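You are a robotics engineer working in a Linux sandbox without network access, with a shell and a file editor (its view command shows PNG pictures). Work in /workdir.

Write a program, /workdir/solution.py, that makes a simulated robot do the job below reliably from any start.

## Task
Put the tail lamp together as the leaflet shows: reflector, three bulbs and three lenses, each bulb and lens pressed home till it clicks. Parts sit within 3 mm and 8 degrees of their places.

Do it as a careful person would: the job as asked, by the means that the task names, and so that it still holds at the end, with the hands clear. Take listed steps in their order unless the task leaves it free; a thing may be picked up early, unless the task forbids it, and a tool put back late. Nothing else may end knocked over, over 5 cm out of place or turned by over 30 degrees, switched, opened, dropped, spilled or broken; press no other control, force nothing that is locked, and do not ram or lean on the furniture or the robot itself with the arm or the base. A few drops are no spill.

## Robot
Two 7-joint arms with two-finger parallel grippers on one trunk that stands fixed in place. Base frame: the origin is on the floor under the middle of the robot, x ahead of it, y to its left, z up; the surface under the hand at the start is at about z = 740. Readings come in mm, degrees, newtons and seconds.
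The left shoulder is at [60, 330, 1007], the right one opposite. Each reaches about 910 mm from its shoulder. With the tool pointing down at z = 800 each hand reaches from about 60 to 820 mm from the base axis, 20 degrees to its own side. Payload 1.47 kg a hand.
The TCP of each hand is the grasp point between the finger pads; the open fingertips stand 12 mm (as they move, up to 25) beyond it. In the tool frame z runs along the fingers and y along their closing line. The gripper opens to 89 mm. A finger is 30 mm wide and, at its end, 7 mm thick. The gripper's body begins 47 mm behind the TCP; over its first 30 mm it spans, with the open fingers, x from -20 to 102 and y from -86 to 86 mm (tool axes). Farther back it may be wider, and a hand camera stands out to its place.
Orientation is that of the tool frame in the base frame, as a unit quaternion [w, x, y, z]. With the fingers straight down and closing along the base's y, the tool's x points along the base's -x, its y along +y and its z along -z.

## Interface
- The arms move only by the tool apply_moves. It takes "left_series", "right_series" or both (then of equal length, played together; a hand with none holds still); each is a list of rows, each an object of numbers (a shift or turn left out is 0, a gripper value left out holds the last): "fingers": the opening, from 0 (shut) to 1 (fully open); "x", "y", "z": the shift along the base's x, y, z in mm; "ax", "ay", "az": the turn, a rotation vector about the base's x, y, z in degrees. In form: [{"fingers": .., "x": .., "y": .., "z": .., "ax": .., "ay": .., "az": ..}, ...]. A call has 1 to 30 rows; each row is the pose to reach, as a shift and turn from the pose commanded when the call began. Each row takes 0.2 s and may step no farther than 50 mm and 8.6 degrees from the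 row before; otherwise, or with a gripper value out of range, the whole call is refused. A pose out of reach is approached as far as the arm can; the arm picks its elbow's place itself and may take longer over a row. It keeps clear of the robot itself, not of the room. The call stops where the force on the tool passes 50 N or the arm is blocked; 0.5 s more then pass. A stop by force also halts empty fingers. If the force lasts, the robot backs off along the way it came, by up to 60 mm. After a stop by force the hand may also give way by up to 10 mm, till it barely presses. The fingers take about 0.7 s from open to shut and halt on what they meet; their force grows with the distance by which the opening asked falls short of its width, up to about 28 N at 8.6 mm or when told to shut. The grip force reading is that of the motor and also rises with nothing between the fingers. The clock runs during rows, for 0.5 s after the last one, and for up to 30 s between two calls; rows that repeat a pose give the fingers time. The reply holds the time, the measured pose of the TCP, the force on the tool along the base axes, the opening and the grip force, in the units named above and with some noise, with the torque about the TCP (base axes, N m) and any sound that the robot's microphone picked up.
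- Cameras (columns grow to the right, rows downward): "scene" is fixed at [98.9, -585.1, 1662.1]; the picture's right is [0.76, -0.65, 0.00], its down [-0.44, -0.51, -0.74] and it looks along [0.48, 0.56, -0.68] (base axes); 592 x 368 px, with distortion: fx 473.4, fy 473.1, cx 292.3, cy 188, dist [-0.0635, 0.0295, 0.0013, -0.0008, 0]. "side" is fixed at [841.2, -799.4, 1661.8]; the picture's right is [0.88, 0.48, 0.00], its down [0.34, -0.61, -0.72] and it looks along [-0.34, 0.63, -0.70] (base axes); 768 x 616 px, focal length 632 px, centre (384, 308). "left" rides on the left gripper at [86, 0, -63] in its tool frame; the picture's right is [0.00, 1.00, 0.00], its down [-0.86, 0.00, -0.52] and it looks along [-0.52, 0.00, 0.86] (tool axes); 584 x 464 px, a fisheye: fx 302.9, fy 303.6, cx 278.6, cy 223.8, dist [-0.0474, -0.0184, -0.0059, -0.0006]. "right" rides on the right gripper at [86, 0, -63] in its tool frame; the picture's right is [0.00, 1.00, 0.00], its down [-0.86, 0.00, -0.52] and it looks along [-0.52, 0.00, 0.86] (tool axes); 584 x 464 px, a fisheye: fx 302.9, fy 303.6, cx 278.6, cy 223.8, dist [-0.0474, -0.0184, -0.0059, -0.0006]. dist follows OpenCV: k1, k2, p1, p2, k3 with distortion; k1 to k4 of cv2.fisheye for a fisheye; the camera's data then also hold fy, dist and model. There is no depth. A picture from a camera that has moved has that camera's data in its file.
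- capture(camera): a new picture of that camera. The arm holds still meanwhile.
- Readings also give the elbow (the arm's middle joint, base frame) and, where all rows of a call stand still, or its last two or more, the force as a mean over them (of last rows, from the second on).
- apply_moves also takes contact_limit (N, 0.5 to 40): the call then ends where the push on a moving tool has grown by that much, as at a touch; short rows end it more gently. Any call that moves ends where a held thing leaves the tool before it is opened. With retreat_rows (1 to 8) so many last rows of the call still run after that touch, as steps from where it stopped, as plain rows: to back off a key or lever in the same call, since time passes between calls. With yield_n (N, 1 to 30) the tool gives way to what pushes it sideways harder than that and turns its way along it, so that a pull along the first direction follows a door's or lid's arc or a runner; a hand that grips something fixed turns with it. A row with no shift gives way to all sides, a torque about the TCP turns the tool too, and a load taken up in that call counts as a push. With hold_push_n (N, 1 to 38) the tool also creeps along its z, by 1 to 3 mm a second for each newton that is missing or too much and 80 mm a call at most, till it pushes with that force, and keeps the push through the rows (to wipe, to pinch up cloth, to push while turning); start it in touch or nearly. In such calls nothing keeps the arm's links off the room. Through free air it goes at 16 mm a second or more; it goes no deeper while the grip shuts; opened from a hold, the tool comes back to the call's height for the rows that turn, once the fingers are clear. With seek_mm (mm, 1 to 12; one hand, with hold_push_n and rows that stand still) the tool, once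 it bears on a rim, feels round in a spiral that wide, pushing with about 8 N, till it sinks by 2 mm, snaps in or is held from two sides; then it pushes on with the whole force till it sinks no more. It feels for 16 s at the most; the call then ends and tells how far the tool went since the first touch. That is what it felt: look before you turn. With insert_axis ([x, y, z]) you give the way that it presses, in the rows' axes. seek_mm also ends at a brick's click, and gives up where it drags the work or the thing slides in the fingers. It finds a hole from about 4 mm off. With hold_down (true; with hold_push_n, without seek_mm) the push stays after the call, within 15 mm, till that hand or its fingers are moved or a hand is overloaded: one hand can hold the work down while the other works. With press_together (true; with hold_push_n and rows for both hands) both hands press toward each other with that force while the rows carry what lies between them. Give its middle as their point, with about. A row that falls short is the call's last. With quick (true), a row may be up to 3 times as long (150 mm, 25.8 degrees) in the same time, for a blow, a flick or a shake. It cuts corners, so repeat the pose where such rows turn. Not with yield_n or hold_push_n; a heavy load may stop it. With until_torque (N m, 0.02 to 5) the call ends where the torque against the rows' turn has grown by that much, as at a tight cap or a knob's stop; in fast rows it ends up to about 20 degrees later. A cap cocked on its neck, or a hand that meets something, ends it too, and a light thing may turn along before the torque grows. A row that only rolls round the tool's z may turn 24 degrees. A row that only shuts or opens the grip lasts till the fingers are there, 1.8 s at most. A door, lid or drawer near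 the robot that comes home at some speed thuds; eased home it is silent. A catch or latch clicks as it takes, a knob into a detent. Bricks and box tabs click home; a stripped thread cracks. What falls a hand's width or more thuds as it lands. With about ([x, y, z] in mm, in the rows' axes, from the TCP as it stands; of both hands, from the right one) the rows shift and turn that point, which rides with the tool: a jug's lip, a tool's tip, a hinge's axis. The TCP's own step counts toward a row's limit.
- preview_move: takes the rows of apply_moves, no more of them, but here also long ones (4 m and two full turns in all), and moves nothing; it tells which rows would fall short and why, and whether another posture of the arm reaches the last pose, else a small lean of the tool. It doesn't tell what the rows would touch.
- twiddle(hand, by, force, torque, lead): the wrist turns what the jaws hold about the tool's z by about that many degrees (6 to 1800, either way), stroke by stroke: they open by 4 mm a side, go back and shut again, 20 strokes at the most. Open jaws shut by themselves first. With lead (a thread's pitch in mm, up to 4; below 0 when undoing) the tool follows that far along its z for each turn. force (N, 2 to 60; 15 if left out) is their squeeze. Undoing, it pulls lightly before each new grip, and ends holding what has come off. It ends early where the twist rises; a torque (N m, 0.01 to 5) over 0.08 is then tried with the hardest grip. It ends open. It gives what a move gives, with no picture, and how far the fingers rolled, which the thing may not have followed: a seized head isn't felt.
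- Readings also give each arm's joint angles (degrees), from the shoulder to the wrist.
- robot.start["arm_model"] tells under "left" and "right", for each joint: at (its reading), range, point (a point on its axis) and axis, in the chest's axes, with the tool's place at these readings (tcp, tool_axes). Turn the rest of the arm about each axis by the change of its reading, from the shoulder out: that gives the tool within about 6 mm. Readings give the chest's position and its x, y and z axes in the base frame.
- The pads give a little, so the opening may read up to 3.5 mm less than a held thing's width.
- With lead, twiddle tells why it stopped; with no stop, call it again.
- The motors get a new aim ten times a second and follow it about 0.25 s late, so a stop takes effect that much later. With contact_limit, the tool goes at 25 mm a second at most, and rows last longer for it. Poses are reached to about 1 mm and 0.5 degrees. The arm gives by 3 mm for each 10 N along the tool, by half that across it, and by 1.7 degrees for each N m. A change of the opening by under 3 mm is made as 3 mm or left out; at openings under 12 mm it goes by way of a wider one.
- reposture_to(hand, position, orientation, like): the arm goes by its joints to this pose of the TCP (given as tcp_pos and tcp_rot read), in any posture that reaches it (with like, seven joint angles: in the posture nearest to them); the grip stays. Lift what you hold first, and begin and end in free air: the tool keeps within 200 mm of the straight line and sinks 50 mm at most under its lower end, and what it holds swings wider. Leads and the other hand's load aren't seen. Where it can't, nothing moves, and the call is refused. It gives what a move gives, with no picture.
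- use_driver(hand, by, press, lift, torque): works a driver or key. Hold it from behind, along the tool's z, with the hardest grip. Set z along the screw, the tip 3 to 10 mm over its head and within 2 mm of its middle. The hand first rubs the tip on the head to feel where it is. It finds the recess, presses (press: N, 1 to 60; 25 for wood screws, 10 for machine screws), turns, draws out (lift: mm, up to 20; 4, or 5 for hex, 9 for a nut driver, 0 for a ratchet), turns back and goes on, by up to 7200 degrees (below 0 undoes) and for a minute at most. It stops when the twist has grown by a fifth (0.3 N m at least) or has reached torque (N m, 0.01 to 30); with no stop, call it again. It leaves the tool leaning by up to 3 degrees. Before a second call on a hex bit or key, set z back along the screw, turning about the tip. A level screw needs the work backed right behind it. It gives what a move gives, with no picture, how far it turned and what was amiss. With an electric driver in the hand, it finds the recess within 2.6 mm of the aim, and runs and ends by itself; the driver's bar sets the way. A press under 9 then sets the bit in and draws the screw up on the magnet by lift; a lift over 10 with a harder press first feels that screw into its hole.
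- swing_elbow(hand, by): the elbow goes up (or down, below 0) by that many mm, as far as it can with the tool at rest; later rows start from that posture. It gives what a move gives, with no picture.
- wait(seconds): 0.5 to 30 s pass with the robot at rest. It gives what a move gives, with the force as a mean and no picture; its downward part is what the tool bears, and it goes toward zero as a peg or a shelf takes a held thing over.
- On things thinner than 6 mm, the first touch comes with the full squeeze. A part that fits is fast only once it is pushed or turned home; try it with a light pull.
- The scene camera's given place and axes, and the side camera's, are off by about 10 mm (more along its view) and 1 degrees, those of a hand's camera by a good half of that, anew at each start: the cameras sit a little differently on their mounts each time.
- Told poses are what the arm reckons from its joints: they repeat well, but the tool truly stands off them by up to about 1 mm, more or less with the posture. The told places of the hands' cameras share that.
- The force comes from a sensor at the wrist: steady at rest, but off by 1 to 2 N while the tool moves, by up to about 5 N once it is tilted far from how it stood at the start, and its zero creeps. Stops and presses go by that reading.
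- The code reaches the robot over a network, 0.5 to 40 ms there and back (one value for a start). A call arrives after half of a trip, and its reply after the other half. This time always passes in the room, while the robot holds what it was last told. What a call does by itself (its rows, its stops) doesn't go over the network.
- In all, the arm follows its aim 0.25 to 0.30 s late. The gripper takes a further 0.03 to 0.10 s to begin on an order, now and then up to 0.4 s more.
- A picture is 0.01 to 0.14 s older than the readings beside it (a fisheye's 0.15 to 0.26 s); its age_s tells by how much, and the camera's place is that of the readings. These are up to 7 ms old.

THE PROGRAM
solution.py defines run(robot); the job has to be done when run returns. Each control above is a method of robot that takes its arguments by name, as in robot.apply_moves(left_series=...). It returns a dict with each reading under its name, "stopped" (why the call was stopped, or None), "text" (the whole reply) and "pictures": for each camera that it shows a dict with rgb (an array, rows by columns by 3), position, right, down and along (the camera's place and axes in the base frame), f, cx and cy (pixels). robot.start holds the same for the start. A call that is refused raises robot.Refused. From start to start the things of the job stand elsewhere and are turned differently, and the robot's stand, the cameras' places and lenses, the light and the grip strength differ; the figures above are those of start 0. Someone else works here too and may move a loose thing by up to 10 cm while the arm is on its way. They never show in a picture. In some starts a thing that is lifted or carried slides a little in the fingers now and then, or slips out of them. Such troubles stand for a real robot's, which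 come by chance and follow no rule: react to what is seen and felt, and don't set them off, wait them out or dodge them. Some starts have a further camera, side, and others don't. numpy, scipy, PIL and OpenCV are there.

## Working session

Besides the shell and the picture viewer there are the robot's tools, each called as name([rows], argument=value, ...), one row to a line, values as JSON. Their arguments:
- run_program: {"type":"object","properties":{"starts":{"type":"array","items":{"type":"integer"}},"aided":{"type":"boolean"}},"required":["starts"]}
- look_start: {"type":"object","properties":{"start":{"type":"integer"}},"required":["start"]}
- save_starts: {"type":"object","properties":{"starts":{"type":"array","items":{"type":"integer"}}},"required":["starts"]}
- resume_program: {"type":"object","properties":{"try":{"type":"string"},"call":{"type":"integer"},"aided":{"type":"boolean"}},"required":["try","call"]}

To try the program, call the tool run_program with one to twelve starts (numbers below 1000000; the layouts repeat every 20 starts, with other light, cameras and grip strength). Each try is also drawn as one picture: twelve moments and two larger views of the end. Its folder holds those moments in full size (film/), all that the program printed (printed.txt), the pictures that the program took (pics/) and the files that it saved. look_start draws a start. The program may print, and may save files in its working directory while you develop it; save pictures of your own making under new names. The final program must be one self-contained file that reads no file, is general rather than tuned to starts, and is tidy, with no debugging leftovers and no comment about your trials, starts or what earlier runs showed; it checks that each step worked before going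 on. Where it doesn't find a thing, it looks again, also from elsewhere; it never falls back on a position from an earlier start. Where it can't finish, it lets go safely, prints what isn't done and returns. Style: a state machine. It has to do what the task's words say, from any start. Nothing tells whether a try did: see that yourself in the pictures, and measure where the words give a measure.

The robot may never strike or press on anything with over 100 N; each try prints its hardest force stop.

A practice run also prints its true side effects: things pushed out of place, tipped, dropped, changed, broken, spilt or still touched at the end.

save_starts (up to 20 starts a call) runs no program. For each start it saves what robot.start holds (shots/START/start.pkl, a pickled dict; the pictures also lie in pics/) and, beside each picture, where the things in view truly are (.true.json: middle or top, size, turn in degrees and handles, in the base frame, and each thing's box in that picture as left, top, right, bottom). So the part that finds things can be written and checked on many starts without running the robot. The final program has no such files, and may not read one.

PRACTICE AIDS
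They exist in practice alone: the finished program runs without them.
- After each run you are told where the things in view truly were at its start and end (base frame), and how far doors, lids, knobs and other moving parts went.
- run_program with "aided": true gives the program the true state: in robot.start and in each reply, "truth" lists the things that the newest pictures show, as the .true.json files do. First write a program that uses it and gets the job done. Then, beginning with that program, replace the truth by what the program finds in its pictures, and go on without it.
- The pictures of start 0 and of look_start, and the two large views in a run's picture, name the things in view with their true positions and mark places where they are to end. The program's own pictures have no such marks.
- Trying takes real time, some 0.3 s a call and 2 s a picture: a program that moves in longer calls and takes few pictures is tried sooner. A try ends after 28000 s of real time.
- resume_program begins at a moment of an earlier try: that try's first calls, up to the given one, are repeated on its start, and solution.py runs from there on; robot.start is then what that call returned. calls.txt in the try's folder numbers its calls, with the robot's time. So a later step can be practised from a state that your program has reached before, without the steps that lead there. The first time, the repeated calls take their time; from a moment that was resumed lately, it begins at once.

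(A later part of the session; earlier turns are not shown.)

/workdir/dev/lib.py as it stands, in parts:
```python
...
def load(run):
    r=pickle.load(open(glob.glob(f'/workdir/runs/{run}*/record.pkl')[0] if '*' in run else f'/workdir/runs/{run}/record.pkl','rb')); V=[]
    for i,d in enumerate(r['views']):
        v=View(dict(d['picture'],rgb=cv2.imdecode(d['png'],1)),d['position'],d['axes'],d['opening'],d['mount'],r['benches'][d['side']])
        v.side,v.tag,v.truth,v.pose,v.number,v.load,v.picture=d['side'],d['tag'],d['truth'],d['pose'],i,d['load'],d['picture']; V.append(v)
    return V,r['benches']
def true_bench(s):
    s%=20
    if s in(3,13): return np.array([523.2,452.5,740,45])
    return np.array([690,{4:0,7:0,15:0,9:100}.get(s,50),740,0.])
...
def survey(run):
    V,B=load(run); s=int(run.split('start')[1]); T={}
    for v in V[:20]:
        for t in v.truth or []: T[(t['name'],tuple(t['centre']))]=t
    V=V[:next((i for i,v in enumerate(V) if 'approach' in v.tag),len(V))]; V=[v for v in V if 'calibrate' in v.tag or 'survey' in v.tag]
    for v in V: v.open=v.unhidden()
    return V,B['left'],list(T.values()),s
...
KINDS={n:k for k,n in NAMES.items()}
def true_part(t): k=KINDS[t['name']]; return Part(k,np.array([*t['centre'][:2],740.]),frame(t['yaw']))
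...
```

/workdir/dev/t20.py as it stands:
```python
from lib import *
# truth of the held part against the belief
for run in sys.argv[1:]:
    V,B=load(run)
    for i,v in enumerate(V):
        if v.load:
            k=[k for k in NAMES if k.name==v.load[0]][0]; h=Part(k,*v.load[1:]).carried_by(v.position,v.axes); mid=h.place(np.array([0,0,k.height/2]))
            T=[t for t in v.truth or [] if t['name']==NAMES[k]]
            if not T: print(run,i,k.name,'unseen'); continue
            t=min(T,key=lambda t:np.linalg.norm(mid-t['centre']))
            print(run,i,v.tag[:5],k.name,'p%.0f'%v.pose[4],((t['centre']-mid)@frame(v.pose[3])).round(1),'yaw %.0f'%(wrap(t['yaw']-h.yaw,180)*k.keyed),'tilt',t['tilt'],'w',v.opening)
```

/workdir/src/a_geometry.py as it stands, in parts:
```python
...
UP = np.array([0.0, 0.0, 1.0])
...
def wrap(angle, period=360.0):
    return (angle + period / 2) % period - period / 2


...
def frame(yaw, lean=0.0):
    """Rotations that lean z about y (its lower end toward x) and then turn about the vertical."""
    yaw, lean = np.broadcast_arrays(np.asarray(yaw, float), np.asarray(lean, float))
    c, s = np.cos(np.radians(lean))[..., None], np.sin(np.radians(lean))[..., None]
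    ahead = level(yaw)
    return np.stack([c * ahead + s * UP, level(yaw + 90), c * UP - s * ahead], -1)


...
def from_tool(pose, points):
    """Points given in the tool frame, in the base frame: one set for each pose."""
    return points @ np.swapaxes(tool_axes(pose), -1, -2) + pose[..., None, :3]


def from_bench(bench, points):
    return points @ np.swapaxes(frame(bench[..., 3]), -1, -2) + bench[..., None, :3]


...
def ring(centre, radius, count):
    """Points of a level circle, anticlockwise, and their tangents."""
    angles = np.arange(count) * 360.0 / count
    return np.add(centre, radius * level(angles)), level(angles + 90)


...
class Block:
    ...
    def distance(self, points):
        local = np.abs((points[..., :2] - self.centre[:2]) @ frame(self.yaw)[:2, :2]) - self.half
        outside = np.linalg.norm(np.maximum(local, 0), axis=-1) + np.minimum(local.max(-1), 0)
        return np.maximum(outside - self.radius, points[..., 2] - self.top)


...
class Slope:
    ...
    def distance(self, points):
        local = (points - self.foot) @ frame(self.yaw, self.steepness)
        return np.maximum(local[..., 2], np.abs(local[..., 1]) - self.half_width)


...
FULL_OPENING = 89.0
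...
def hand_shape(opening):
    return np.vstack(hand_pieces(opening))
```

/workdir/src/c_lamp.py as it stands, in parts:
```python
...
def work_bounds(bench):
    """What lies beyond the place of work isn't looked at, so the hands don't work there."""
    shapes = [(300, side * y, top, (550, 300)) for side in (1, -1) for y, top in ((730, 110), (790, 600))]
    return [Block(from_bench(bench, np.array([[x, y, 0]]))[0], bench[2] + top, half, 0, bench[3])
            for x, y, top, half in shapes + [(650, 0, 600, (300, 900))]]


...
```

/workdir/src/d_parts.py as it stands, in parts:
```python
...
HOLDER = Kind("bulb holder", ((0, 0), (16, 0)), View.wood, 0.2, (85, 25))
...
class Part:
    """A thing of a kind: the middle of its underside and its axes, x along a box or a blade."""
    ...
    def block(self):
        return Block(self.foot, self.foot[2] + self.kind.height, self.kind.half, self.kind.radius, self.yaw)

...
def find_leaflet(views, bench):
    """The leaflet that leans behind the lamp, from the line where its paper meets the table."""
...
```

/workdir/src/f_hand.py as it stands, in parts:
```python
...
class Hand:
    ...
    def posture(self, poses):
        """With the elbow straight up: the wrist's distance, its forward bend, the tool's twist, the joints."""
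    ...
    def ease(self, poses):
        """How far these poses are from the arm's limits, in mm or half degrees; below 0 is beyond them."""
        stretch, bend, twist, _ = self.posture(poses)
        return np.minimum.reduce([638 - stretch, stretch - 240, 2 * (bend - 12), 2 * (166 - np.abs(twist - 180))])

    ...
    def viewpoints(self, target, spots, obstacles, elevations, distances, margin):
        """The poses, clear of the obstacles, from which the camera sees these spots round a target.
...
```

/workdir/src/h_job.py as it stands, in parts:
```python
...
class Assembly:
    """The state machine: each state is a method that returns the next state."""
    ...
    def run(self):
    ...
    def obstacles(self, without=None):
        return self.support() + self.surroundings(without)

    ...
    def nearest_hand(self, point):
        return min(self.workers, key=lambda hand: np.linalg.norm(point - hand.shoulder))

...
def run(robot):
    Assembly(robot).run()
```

View /workdir/pics/v1.png

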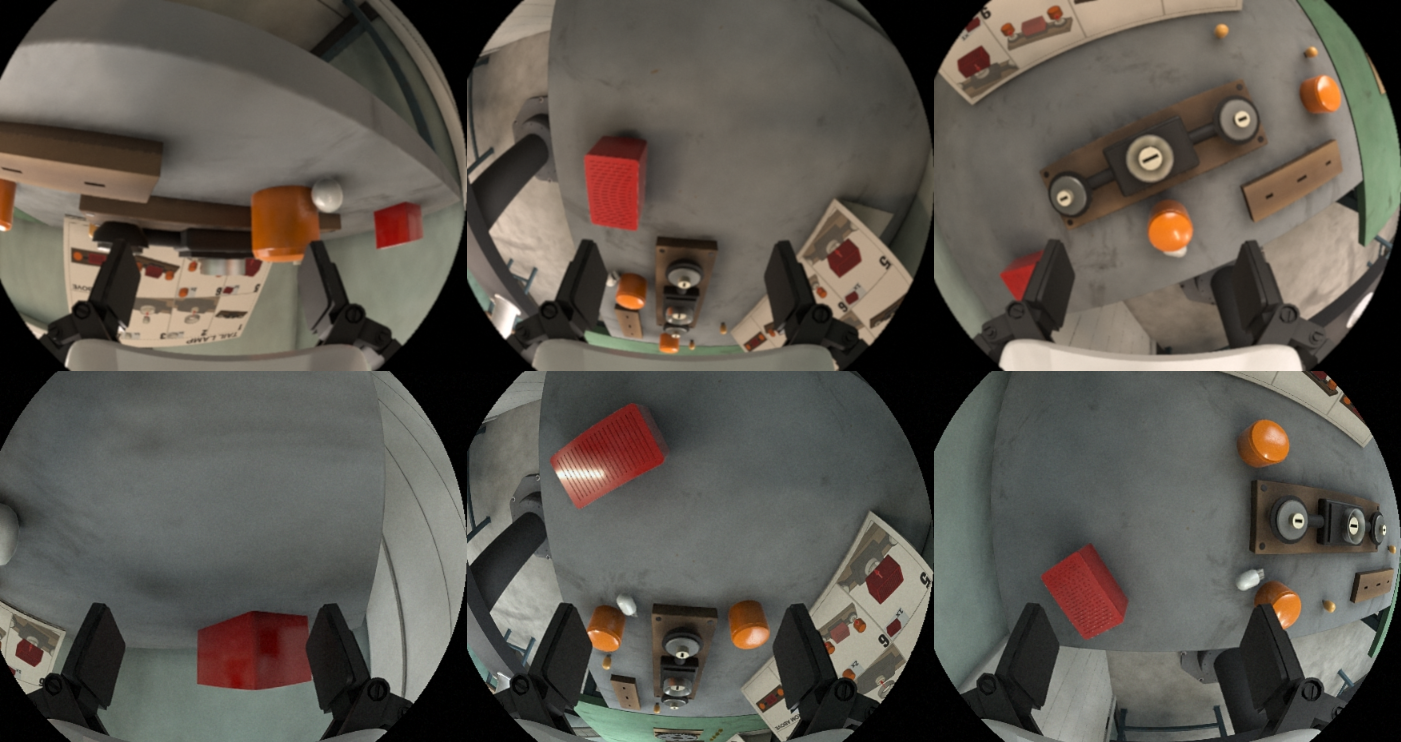

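```bash
cd /workdir && echo == 7; grep -B7 -m2 'rise/recover' runs/013_start7/log.txt | cut -c1-230; echo == 12; python3 dev/t20.py 013_start12 | tail -3; grep -A24 'blade 101' runs/013_start12/log.txt | cut -c1-150; echo; grep -h 'reposture' runs/013_start6/calls.txt | tail -3 | cut -c1-300;  sed -n '166,172p' runs/013_start6/calls.txt | cut -c1-300; sed -n '175,178p' runs/013_start13/calls.txt | cut -c1-300
```

```text
== 7
238 324.6 open_to/reach r [631.4 -69.2 859.6] F [-0.3 -0.7  0.2] M [ 0.13 -0.02  0.03] w 26.8 j [ 27  28  -1 101 -11  38  36] 
239 325.8 reach r [631.3 -69.3 819.4] F [-0.6 -0.6  0.3] M [ 0.12 -0.05  0.03] w 26.8 j [ 28  32  -2 102 -11  33  37] 
240 326.7 move/reach r [630.9 -69.9 807.1] F [-0.5 -0.6  0.5] M [ 0.11 -0.03  0.03] w 26.8 j [ 28  33  -2 103 -12  31  37] 
241 327.8 view/sight_part/reach r [630.9 -69.9 807.1] F [-0.4 -0.6  0.4] M [ 0.12 -0.03  0.02] w 26.8 j [ 28  33  -2 103 -12  31  37] 
242 capture 50
   # sight indicator bulb [-0.23 -0.07  0.  ] 0.0 0.75
243 330.1 reach r [631.3 -69.4 782.2] F [-0.4 -1.   1.1] M [0.12 0.02 0.02] w 26.8 j [ 28  36  -2 103 -12  28  38] 
244 331.8 rise/recover r [631.1 -69.9 869.1] F [-0.3 -0.4  0.3] M [ 0.09 -0.02  0.01] w 26.8 j [ 27  27  -1 101 -10  39  36] 
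--
298 429.2 open_to/reach r [631.2 -69.4 860.3] F [-0.2 -0.6  0.5] M [0.12 0.   0.02] w 26.5 j [ 27  28   0 101 -11  38  36] 
299 430.3 reach r [631.  -69.2 819.1] F [-0.5 -0.6  0.5] M [ 0.12 -0.05  0.02] w 26.5 j [ 27  32  -1 102 -12  33  37] 
300 431.3 move/reach r [631.7 -68.9 807. ] F [-0.3 -0.6  0.4] M [ 0.12 -0.01  0.02] w 26.5 j [ 27  34  -1 102 -12  31  38] 
301 432.3 view/sight_part/reach r [631.7 -68.9 807. ] F [-0.3 -0.5  0.5] M [ 0.11 -0.01  0.02] w 26.5 j [ 27  33  -1 103 -12  31  38] 
302 capture 65
   # sight indicator bulb [-0.23 -0.28  0.  ] 0.0 0.73
303 434.6 reach r [631.3 -68.8 782. ] F [-0.5 -0.6  1.1] M [0.07 0.01 0.01] w 26.5 j [ 27  36  -2 103 -13  28  38] 
304 436.4 rise/recover r [631.3 -68.9 869.5] F [-0.4 -0.6  0. ] M [ 0.12 -0.03  0.02] w 26.5 j [ 27  27   0 101 -11  39  36] 
== 12
013_start12 54 carry indicator bulb p-0 [0.5 0.7 1. ] yaw -1 tilt 0 w 14.7
013_start12 63 grip/ indicator bulb p5 [ 0.9  0.  -0.3] yaw 0 tilt 0 w 14.7
013_start12 64 carry indicator bulb p5 [ 0.5  0.3 -0.1] yaw 25 tilt 0 w 14.7
   # blade 101.0 4.35 0.0
265 389.4 travel/approach r [ 594.7 -250.1  811.2] F [ 0.2 -0.9  0. ] M [0.1  0.01 0.02] w 88.9 j [ 18  27   1 111 -41  51 -60] 
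266 392.9 swing_to/travel/approach r [ 594.2 -247.5  858.8] F [-0.4 -0.5 -0.2] M [ 0.06 -0.09 -0.01] w 88.9 j [  9  21  -2 109   7  51  81] 
267 393.9 view/sight_part/approach r [ 593.6 -247.2  858.6] F [ 0.1 -0.3  0.1] M [0.03 0.03 0.  ] w 88.9 j [  9  20  -2 109   7  51  81] 
268 capture 60
   # sight indicator bulb [ 0.29 -0.4   0.  ] 0.0 0.92
269 395.3 open_to/reach r [ 593.6 -247.2  858.6] F [ 0.1 -0.3  0.2] M [0.02 0.02 0.  ] w 26.2 j [  9  20  -2 109   7  51  81] 
270 396.5 reach r [ 593.9 -247.2  818.8] F [ 0.1 -0.1  0.3] M [0.   0.01 0.01] w 26.2 j [  9  24  -2 110   8  46  80] 
271 397.4 move/reach r [ 594.8 -247.3  805.9] F [0.4 0.  0.1] M [0.   0.06 0.02] w 26.2 j [  9  26  -2 111   8  44  80] 
272 398.4 view/sight_part/reach r [ 594.8 -247.3  806. ] F [ 0.3 -0.1  0.1] M [-0.01  0.04  0.01] w 26.2 j [  9  26  -2 111   8  44  80] 
273 capture 61
   # sight indicator bulb [ 0.24 -0.56  0.  ] 0.0 0.89
274 400.7 reach r [ 594.3 -248.4  778.5] F [ 0.3 -0.3  0.2] M [0.03 0.04 0.01] w 26.2 j [  9  29  -2 111   9  41  80] 
275 401.7 view/sight_part/reach r [ 594.4 -248.4  778.7] F [ 0.1 -0.1  0.1] M [0.   0.01 0.01] w 26.2 j [  9  29  -2 111   9  41  80] 
276 capture 62
   # sight indicator bulb [-0.16 -0.22  0.  ] 0.0 0.77
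277 402.9 open_to/grip r [ 594.3 -248.4  778.7] F [ 0.2 -0.2  0.2] M [0.02 0.03 0.02] w 14.7 j [  9  29  -2 111   9  41  80] 
278 403.9 view/grip r [ 594.3 -248.4  778.7] F [ 0.2 -0.2  0.2] M [0.   0.03 0.01] w 14.7 j [  9  29  -2 111   9  41  80] 
279 capture 63
280 405.6 travel/carry r [ 594.5 -248.3  859.4] F [-0.2 -0.4  0. ] M [ 0.05 -0.05  0.  ] w 14.7 j [ 10  20  -3 109   7  51  81] 
281 407.2 swing_to/travel/carry r [690.7 -51.3 858. ] F [ 0.1 -0.1 -0.5] M [0.01 0.02 0.01] w 14.7 j [ 24  50  -2  62   6  66 110] 
282 408.2 travel/carry r [690.3 -51.7 844.5] F [-0.1 -0.2  0.1] M [ 0.   -0.01  0.01] w 14.7 j [ 24  50  -2  63   7  64 110] 
283 409.1 move/carry r [689.1 -51.  846.5] F [ 0.3 -0.2 -0.1] M [0.01 0.06 0.02] w 14.7 j [ 24  50  -2  64   7  64 110] 
284 410.1 view/carry r [689.2 -51.1 846.5] F [ 0.2 -0.3  0.1] M [0.03 0.03 0.02] w 14.7 j [ 24  50  -2  64   7  64 110] 
285 capture 64

283 498.8 s reposture_to
286 504.6 s reposture_to
289 509.4 s reposture_to
166 237.7 s capture
167 239.0 s apply_moves
168 240.4 s apply_moves
169 241.2 s apply_moves
170 244.1 s reposture_to
171 250.7 s reposture_to
172 251.7 s wait
175 232.7 s capture
176 235.6 s apply_moves
177 236.4 s apply_moves
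178 242.0 s reposture_to
```

```bash
cd /workdir/dev && ls ../shots | tr '\n' ' '; cat >> lib.py <<'E'
class Rb: pass
def offline_job(run, upto=None):
    """An Assembly that knows what the run's first survey showed."""
    V,B=load(run); s=int(run.split('start')[1])%20
    r=Rb(); r.start=pickle.load(open(f'/workdir/shots/{s}/start.pkl','rb')); j=Assembly(r)
    for h in j.hands:
        h.bench=B[h.side]; m=[v for v in V if v.side==h.side]
        if m: h.mount=m[0].mount
    j.workers=[h for h in j.hands if h.bench is not None]; j.bench=j.workers[0].bench
    S=survey(run)[0]; j.fixtures=find_leaflet(S,j.bench)
    L=pickle.load(open('/workdir/dev/layouts.pkl','rb'))[s]
    j.parts=[true_part(t) for t in L if t['name'] in KINDS and t['name']!='bulb holder']+[Part(HOLDER,from_bench(true_bench(s),np.array([[-105,-170,0.]]))[0],frame(j.bench[3]+90))]
    return j,V
E
cat > t24.py <<'E'
from lib import *
for run,at in(('013_start6',(548,-16)),('013_start13',(656,167)),('013_start15',(540,-36))):
    j,V=offline_job(run); bulb=min(j.parts,key=lambda p:np.linalg.norm(p.foot[:2]-at)); hand=j.nearest_hand(bulb.foot)
    spots = ring(bulb.foot + 1.5 * UP, bulb.kind.blade / 2 + 2, 4)[0]
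    poses, sights = hand.viewpoints(bulb.foot + 4 * UP, spots, j.obstacles(bulb) + work_bounds(j.bench),(14, 20, 27, 34), (110, 140, 175, 220), 10)
    costs = sights[:, 1] / 10 + sights[:, 2] / 50 + np.abs(sights[:, 3]) / 100 + np.abs(poses[:, 4]) / 100
    costs[bulb.block().distance(from_tool(poses, hand_shape(FULL_OPENING))).min(1) < 15] = np.inf
    chosen = []
    while len(chosen) < 4 and np.isfinite(costs).any():
        chosen.append(costs.argmin()); apart = sights[:, 0] - sights[chosen[-1], 0]
        costs += 3 * np.exp(-(wrap(apart, 180) / 30) ** 2); costs[np.abs(wrap(apart)) < 20] = np.inf
    print(run,hand.side)
    for c in chosen: print(poses[c],sights[c],hand.posture(poses[c])[3].round(),hand.ease(poses[c]).round(), hand.posture(poses[c]+[0,0,60,0,0])[3].round())
print(hand.robot.start['arm_model']['left']['range'])
E
python3 t24.py; grep -h 'view/inspect' ../runs/013_start{6,13,15}/log.txt | cut -c1-140 | sed -n '5,7p;21,23p;28,32p'
```

```text
0 1 10 11 12 13 14 15 16 17 18 19 2 3 4 5 6 7 8 9 013_start6 right
[547.96 -15.64 777.63 276.    40.  ] [276.  14. 110.   0.] [ 45.  56.   0.  67. -30.  85. -41.] 37.0 [ 45.  51.   0.  67. -30.  90. -44.]
[547.71 -15.79 777.63 324.    40.  ] [324.  14. 110.   0.] [ 44.  35.   0. 106. -59.  48. -55.] 22.0 [ 45.  28.   0. 107. -54.  52. -62.]
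[534.49 -22.01 793.95 204.    30.  ] [204.  34. 110.   0.] [31. 59.  0. 55.  4. 96.  7.] 15.0 [ 31.  56.   0.  51.   4. 103.   7.]
[559.19   3.38 777.77 240.    20.  ] [240.  27. 140.   0.] [ 37.  54.   0.  65.  -8.  79. -21.] 32.0 [ 37.  50.   0.  62.  -8.  86. -21.]
013_start13 left
[656.81 164.52 770.06 288.    30.  ] [288.  20. 110.   0.] [ 10.  38.   0. 102.  50.  35.  77.] 20.0 [  9.  31.   0. 103.  44.  40.  84.]
[636.28 145.1  784.89  48.    40.  ] [ 48.  14. 140.   0.] [ 28.  37.   0. 102. -59.  47. -60.] 21.0 [ 29.  30.   0. 103. -54.  51. -66.]
[667.17 167.   775.72   0.    20.  ] [  0.  34. 110.   0.] [  15.   35.    0.  108.  -17.   18. -149.] 10.0 [  16.   28.    0.  108.  -13.   25. -153.]
[656.31 169.99 788.64  84.    40.  ] [ 84.  20. 110.   0.] [ 28.  53.   0.  71. -38.  76. -52.] 46.0 [ 28.  48.   0.  71. -37.  81. -55.]
013_start15 right
[539.96 -35.64 777.63 276.    40.  ] [276.  14. 110.   0.] [ 44.  51.   0.  76. -31.  82. -40.] 56.0 [ 44.  46.   0.  75. -30.  87. -43.]
[539.71 -35.79 777.63 324.    40.  ] [324.  14. 110.   0.] [ 43.  33.   0. 111. -61.  46. -54.] 17.0 [ 43.  25.   0. 112. -56.  50. -61.]
[560.45 -26.9  777.77 204.    20.  ] [204.  27. 140.   0.] [30. 52.  0. 69.  2. 79.  6.] 40.0 [30. 48.  0. 66.  2. 86.  6.]
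[551.19 -16.62 777.77 240.    20.  ] [240.  27. 140.   0.] [ 36.  50.   0.  73.  -8.  75. -21.] 50.0 [ 36.  45.   0.  71.  -8.  82. -22.]
[[-175.0, 175.0], [-116.0, 118.0], [-175.0, 175.0], [-3.0, 181.0], [-175.0, 175.0], [-95.0, 178.0], [-175.0, 175.0]]
160 232.1 view/inspect r [534.  -21.9 792.8] F [ 1.   0.5 -0.7] M [-0.09  0.19  0.02] w 88.8 j [31 59  1 56  3 96  7] 
165 237.7 view/inspect r [547.6 -15.  776.4] F [ 0.4  0.3 -0.5] M [-0.07  0.04 -0.02] w 88.8 j [ 42  64   2  53 -26  96 -35] 
72 114.0 view/inspect l [581.4 523.7 795.6] F [ 0.  -0.8 -0.7] M [ 0.12  0.05 -0.03] w 88.3 j [-14  51  -1  69 -12  87 -23] 
106 157.5 view/inspect r [765.7 -73.2 810.3] F [ 1.3 -0.5 -0.2] M [0.08 0.14 0.06] w 88.7 j [  21   50    0   80  -25   24 -138] 
149 211.9 view/inspect r [557.9 -22.7 777. ] F [-0.2  0.3  0.3] M [-0.04 -0.04 -0.02] w 88.7 j [32 53  1 68 -2 79 -3] 
154 217.3 view/inspect r [539.3 -35.1 777.4] F [-0.1 -2.2  0.5] M [ 0.28 -0.01 -0.01] w 88.7 j [ 44  52   0  76 -31  82 -40] 
```

```bash
cd /workdir && wc -l src/*.py dev/*.py && cat dev/build.sh && cat src/a_geometry.py src/b_view.py
```

```text
   180 src/a_geometry.py
   131 src/b_view.py
   134 src/c_lamp.py
   227 src/d_parts.py
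    48 src/e_blade.py
   211 src/f_hand.py
    61 src/g_plan.py
   346 src/h_job.py
   117 dev/base.py
    45 dev/cam.py
    10 dev/dev_list.py
    12 dev/dev_mont.py
    25 dev/edge.py
    49 dev/ex1.py
    14 dev/fk.py
    12 dev/layouts.py
    71 dev/lib.py
    45 dev/overlay.py
    16 dev/show.py
    10 dev/t1.py
    20 dev/t10.py
    10 dev/t11.py
    18 dev/t12.py
     8 dev/t13.py
    22 dev/t14.py
    16 dev/t15.py
    10 dev/t16.py
    10 dev/t17.py
    32 dev/t18.py
    14 dev/t19.py
     9 dev/t2.py
    11 dev/t20.py
    16 dev/t21.py
    13 dev/t22.py
    11 dev/t23.py
    14 dev/t24.py
    26 dev/t3.py
    18 dev/t4.py
    60 dev/t5.py
    14 dev/t6.py
    10 dev/t7.py
     9 dev/t8.py
    20 dev/t9.py
  2155 total
#!/bin/bash
# build.sh [overlay files...]
cd /workdir
python3 - "$@" <<'P'
import glob,sys
parts=[open(f).read().strip('\n') for f in sorted(glob.glob('src/*.py'))]
s='\n\n\n'.join(parts)+'\n'
for f in sys.argv[1:]: s+=open(f).read()
compile(s,'solution.py','exec')
open('solution.py','w').write(s); print(len(s.split('\n')),'lines')
P
"""Put the tail lamp together: reflector, stop bulb, indicator bulbs, tail lens, indicator lenses.

Lengths are mm, angles degrees, forces N. A tool pose is [x, y, z, yaw, pitch]: at yaw 0 and
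pitch 0 the fingers point down with the hand camera on the robot's side; a positive pitch leans
the fingers away from the camera, so the pads always stay upright. A bench pose is
[x, y, z, heading]: the lamp's middle at table height, its x axis across the lamp and away from
the robot. Heights in the models count from the table, or from a part's own foot.
"""
import itertools
from dataclasses import dataclass, replace
from functools import cached_property

import cv2
import numpy as np
from scipy.ndimage import gaussian_filter1d
from scipy.optimize import least_squares
from scipy.spatial.transform import Rotation

UP = np.array([0.0, 0.0, 1.0])
TABLE_Z = 740.0


# ---------------------------------------------------------------- geometry

def wrap(angle, period=360.0):
    return (angle + period / 2) % period - period / 2


def unit(v):
    return v / (np.linalg.norm(v, axis=-1, keepdims=True) + 1e-12)


def dot(a, b):
    return (a * b).sum(-1)


def bearing(v):
    return np.degrees(np.arctan2(v[..., 1], v[..., 0]))


def triangle_angle(a, b, opposite):
    return np.degrees(np.arccos(np.clip((a * a + b * b - opposite ** 2) / (2 * a * b), -1, 1)))


def level(angle):
    """Horizontal unit vectors at these bearings."""
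    a = np.radians(angle)
    return np.stack([np.cos(a), np.sin(a), np.zeros_like(a)], -1)


def frame(yaw, lean=0.0):
    """Rotations that lean z about y (its lower end toward x) and then turn about the vertical."""
    yaw, lean = np.broadcast_arrays(np.asarray(yaw, float), np.asarray(lean, float))
    c, s = np.cos(np.radians(lean))[..., None], np.sin(np.radians(lean))[..., None]
    ahead = level(yaw)
    return np.stack([c * ahead + s * UP, level(yaw + 90), c * UP - s * ahead], -1)


def tool_axes(pose):
    return frame(pose[..., 3], pose[..., 4]) * [-1, 1, -1]


def from_tool(pose, points):
    """Points given in the tool frame, in the base frame: one set for each pose."""
    return points @ np.swapaxes(tool_axes(pose), -1, -2) + pose[..., None, :3]


def from_bench(bench, points):
    return points @ np.swapaxes(frame(bench[..., 3]), -1, -2) + bench[..., None, :3]


def to_bench(bench, points):
    return (points - bench[:3]) @ frame(bench[3])


def grid(*axes):
    return np.array(list(itertools.product(*axes)), float)


def ring(centre, radius, count):
    """Points of a level circle, anticlockwise, and their tangents."""
    angles = np.arange(count) * 360.0 / count
    return np.add(centre, radius * level(angles)), level(angles + 90)


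def rectangle(centre, size, counts, span):
    """Points on the sides of a level rectangle, anticlockwise, and their tangents."""
    points, tangents = [], []
    for side in range(4):
        out, along = level(90.0 * side), level(90.0 * side + 90)
        count = counts[side % 2]
        for t in np.linspace(-span, span, count) if count > 1 else [0.0]:
            points.append(np.add(centre, (out * size[side % 2] + along * t * size[1 - side % 2]) / 2))
            tangents.append(along)
    return np.array(points), np.array(tangents)


@dataclass
class Block:
    """An upright obstacle: a rectangle of these half sizes, grown by a radius, up to a top."""
    centre: np.ndarray
    top: float
    half: tuple = (0.0, 0.0)
    radius: float = 0.0
    yaw: float = 0.0

    def distance(self, points):
        local = np.abs((points[..., :2] - self.centre[:2]) @ frame(self.yaw)[:2, :2]) - self.half
        outside = np.linalg.norm(np.maximum(local, 0), axis=-1) + np.minimum(local.max(-1), 0)
        return np.maximum(outside - self.radius, points[..., 2] - self.top)


@dataclass
class Slope:
    """A sheet that leans back from a foot line, with everything behind it."""
    foot: np.ndarray
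    yaw: float
    half_width: float
    steepness: float = 60.0

    def distance(self, points):
        local = (points - self.foot) @ frame(self.yaw, self.steepness)
        return np.maximum(local[..., 2], np.abs(local[..., 1]) - self.half_width)


def distance_to(obstacles, points):
    result = np.full(points.shape[:-1], 1e3)
    for obstacle in obstacles:
        result = np.minimum(result, obstacle.distance(points))
    return result


def in_sight(eye, points, obstacles):
    """Whether the lines from the points to the eye pass all obstacles."""
    steps = np.arange(3.0, 170.0, 6.0)[:, None]
    line = eye - points
    reach = np.minimum(steps, np.linalg.norm(line, axis=-1)[..., None, None])
    return distance_to(obstacles, points[..., None, :] + reach * unit(line)[..., None, :]).min(-1) > 0


# ---------------------------------------------------------------- the hand's shape

CAMERA_AT = np.array([86.0, 0.0, -63.0])
CAMERA_AXES = Rotation.from_matrix(np.array([[0, 1, 0], [-.855, 0, -.518], [-.518, 0, .855]]).T).as_matrix()
FULL_OPENING = 89.0
PAD_HALF_WIDTH = 15.0


def tip_reach(opening):
    """How far the fingertips stand beyond the TCP; the linkage swings them forward as they shut."""
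    return np.interp(opening, [0, 15, 30, 44, 54, 70, 89], [23.8, 24.8, 24.4, 23.4, 21.8, 18.3, 12.1])


def finger_shape(opening, side):
    """Surface points, in the tool frame, of a finger's pad and of its linkage."""
    gap, tip = opening / 2, tip_reach(opening)
    knuckle = np.array([59 + 0.32 * opening, -36 - 0.33 * opening])
    root = np.array([gap + 15, tip - 42])
    pad = np.vstack([grid(np.linspace(-15, 15, 5), [gap, gap + 7], [tip]),
                     grid(np.linspace(-15, 15, 3), [gap, gap + 13], tip - np.array([9, 20, 31, 42]))])
    link = [[x, *(root + t * (knuckle - root))] for x in (-14, 0, 14) for t in np.linspace(0, 1, 5)]
    link += [[x, gap * 0.4, -47] for x in (-14, 14)] + [[x, gap, tip - 42] for x in (-14, 14)]
    return pad * [1, side, 1], np.array(link) * [1, side, 1]


PALM = grid([-26, 0, 26], np.linspace(-53, 53, 9), [-47])
HAND_BODY = np.vstack([
    PALM, grid([-58], [-20, 0, 20], [-80, -120]), grid([-40, 40], [-50, 0, 50], [-110, -170]),
    ring([0, 0, -247], 90, 8)[0],
    [[x, y, z] for x, z in ((58, -100), (76, -75), (95, -63), (103, -74), (110, -85)) for y in (-15, 0, 15)]])


def hand_pieces(opening):
    """The pads, and the rest of the hand."""
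    pads, links = zip(finger_shape(opening, 1), finger_shape(opening, -1))
    return np.vstack(pads), np.vstack([HAND_BODY, *links])


def hand_shape(opening):
    return np.vstack(hand_pieces(opening))
# ---------------------------------------------------------------- pictures

TABLE_SPOTS = grid(np.arange(-170, 130, 7), np.arange(-320, 400, 7), [0])


class View:
    """A hand camera's picture with the tool pose that it was taken from.

    The mount (shift and turn of the camera in its own axes) is the hand's and is shared, so
    that every picture gains from a better calibration.
    """

    def __init__(self, picture, position, axes, opening, mount, bench=None):
        self.position, self.axes, self.opening, self.mount, self.bench = position, axes, opening, mount, bench
        self.focal = np.array([picture["f"], picture.get("fy", picture["f"])])
        self.centre = np.array([picture["cx"], picture["cy"]])
        self.bend = np.append(np.asarray(picture["dist"], float)[3::-1], 1.0)
        self.rgb = picture["rgb"]
        self.open = self.unhidden()

    @property
    def eye(self):
        return self.position + self.axes @ (CAMERA_AT + CAMERA_AXES @ self.mount[:3])

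    @property
    def camera_axes(self):
        return self.axes @ CAMERA_AXES @ Rotation.from_rotvec(self.mount[3:], degrees=True).as_matrix()

    def project(self, points):
        local = (points - self.eye) @ self.camera_axes
        off_axis = np.hypot(local[..., 0], local[..., 1]) + 1e-9
        angle = np.minimum(np.arctan2(off_axis, local[..., 2]), 1.4)
        scale = angle * np.polyval(self.bend, angle ** 2) / off_axis
        return local[..., :2] * scale[..., None] * self.focal + self.centre

    def rays(self, pixels):
        plane = (pixels - self.centre) / self.focal
        angle = bent = np.linalg.norm(plane, axis=-1, keepdims=True)
        for _ in range(8):
            angle = bent / np.polyval(self.bend, angle ** 2)
        return np.concatenate([unit(plane) * np.sin(angle), np.cos(angle)], -1) @ self.camera_axes.T

    def unhidden(self):
        """The pixels inside the lens circle that the hand itself doesn't cover."""
        rows, columns = np.indices(self.rgb.shape[:2])
        radius = np.hypot(columns - self.centre[0], rows - self.centre[1])
        mask = (radius < 0.965 * self.focal[0]).astype(np.uint8)
        palm = np.vstack([PALM, PALM * [1, 1.6, 1] - [0, 0, 30]])
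        for shape in (palm, *finger_shape(self.opening, 1), *finger_shape(self.opening, -1)):
            corners = self.project(shape @ self.axes.T + self.position).round().astype(np.int32)
            cv2.fillConvexPoly(mask, cv2.convexHull(corners), 0)
        margin = 7 if self.mount.any() else 25
        return cv2.erode(mask, np.ones((margin, margin), np.uint8), borderValue=0)

    def sees(self, points):
        return sample(self.open, self.project(points), cv2.INTER_NEAREST) > 0

    @cached_property
    def colours(self):
        """Red, green and blue as multiples of the table's grey."""
        rgb = self.rgb.astype(np.float32)
        pale = rgb[self.open > 0]
        if self.bench is not None:
            table = from_bench(self.bench, TABLE_SPOTS)
            table = sample(rgb, self.project(table))[self.sees(table)]
            table = table[table.max(1) < 1.8 * table.min(1)]
            pale = table if len(table) > 100 else pale
        return rgb / np.maximum(np.median(pale, 0), 10)

    def contrast(self, first, second):
        a, b = self.colours[..., first], self.colours[..., second]
        return (a - b) / (a + b + 0.25)

    def brightness(self):
        return np.log(self.colours.mean(2) + 0.12)

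    def warmth(self):
        """Red against blue: 0 for grey, 0.12 for paper, 0.2 for wood, more for amber and red."""
        return self.contrast(0, 2)

    def amber(self):
        return np.minimum(self.warmth(), 1.4 * self.contrast(1, 2))

    def red(self):
        return self.contrast(0, 1) - 0.5 * np.abs(self.contrast(1, 2))

    def white(self):
        return self.brightness() - 3 * np.abs(self.warmth())

    def wood(self):
        return 0.2 - np.minimum(np.abs(self.warmth() - 0.2), 0.25)

    def glint(self):
        """Thin bright lines, such as a polished rim."""
        brightness = self.brightness()
        return np.clip(brightness - cv2.GaussianBlur(brightness, (0, 0), 2.5), 0, 0.12)


def sample(image, pixels, how=cv2.INTER_LINEAR):
    flat = pixels.reshape(-1, 2).astype(np.float32)
    padded = np.pad(flat, ((0, -len(flat) % 256), (0, 0))).reshape(-1, 256, 2)
    values = cv2.remap(image, padded, None, how)
    return values.reshape(-1, *image.shape[2:])[:len(flat)].reshape(pixels.shape[:-1] + image.shape[2:])


def peaks(score, window, count):
    """Row and column of the highest local maxima."""
    score = score.astype(np.float32)
    found = np.argwhere((score >= cv2.dilate(score, np.ones((window, window), np.uint8))) & (score > 0))
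    return found[np.argsort(-score[tuple(found.T)])[:count]]


def find_edges(image, pixels, normals, reach, sign):
    """The steepest step along each normal: its offset in pixels and its slope.

    The sign is 1 where the image must fall along the normal, -1 where it must rise, 0 for any change.
    """
    offsets = np.arange(-reach - 2, reach + 2.01, 0.25)
    line = pixels[:, None] + offsets[:, None] * normals[:, None]
    aside = 0.7 * normals[:, None, ::-1] * [1, -1]
    profile = sum(sample(image, line + k * aside, cv2.INTER_CUBIC) for k in (-1, 0, 1)) / 3
    slope = 4 * gaussian_filter1d(profile, 2.5, axis=1, order=1)
    slope = (-sign * slope if sign else np.linalg.norm(np.atleast_3d(slope), axis=2))[:, 7:-7]
    offsets = offsets[8:-8]
    before, here, after = slope[:, :-2], slope[:, 1:-1], slope[:, 2:]
    crest = here * (here >= before) * (here >= after)
    best = np.arange(len(pixels)), np.argmax(crest * (1 - 0.35 * (offsets / reach) ** 2), 1)
    shift = (before[best] - after[best]) / (2 * (before[best] - 2 * here[best] + after[best]) - 1e-9)
    return offsets[best[1]] + 0.25 * np.clip(shift, -1, 1), crest[best]
```

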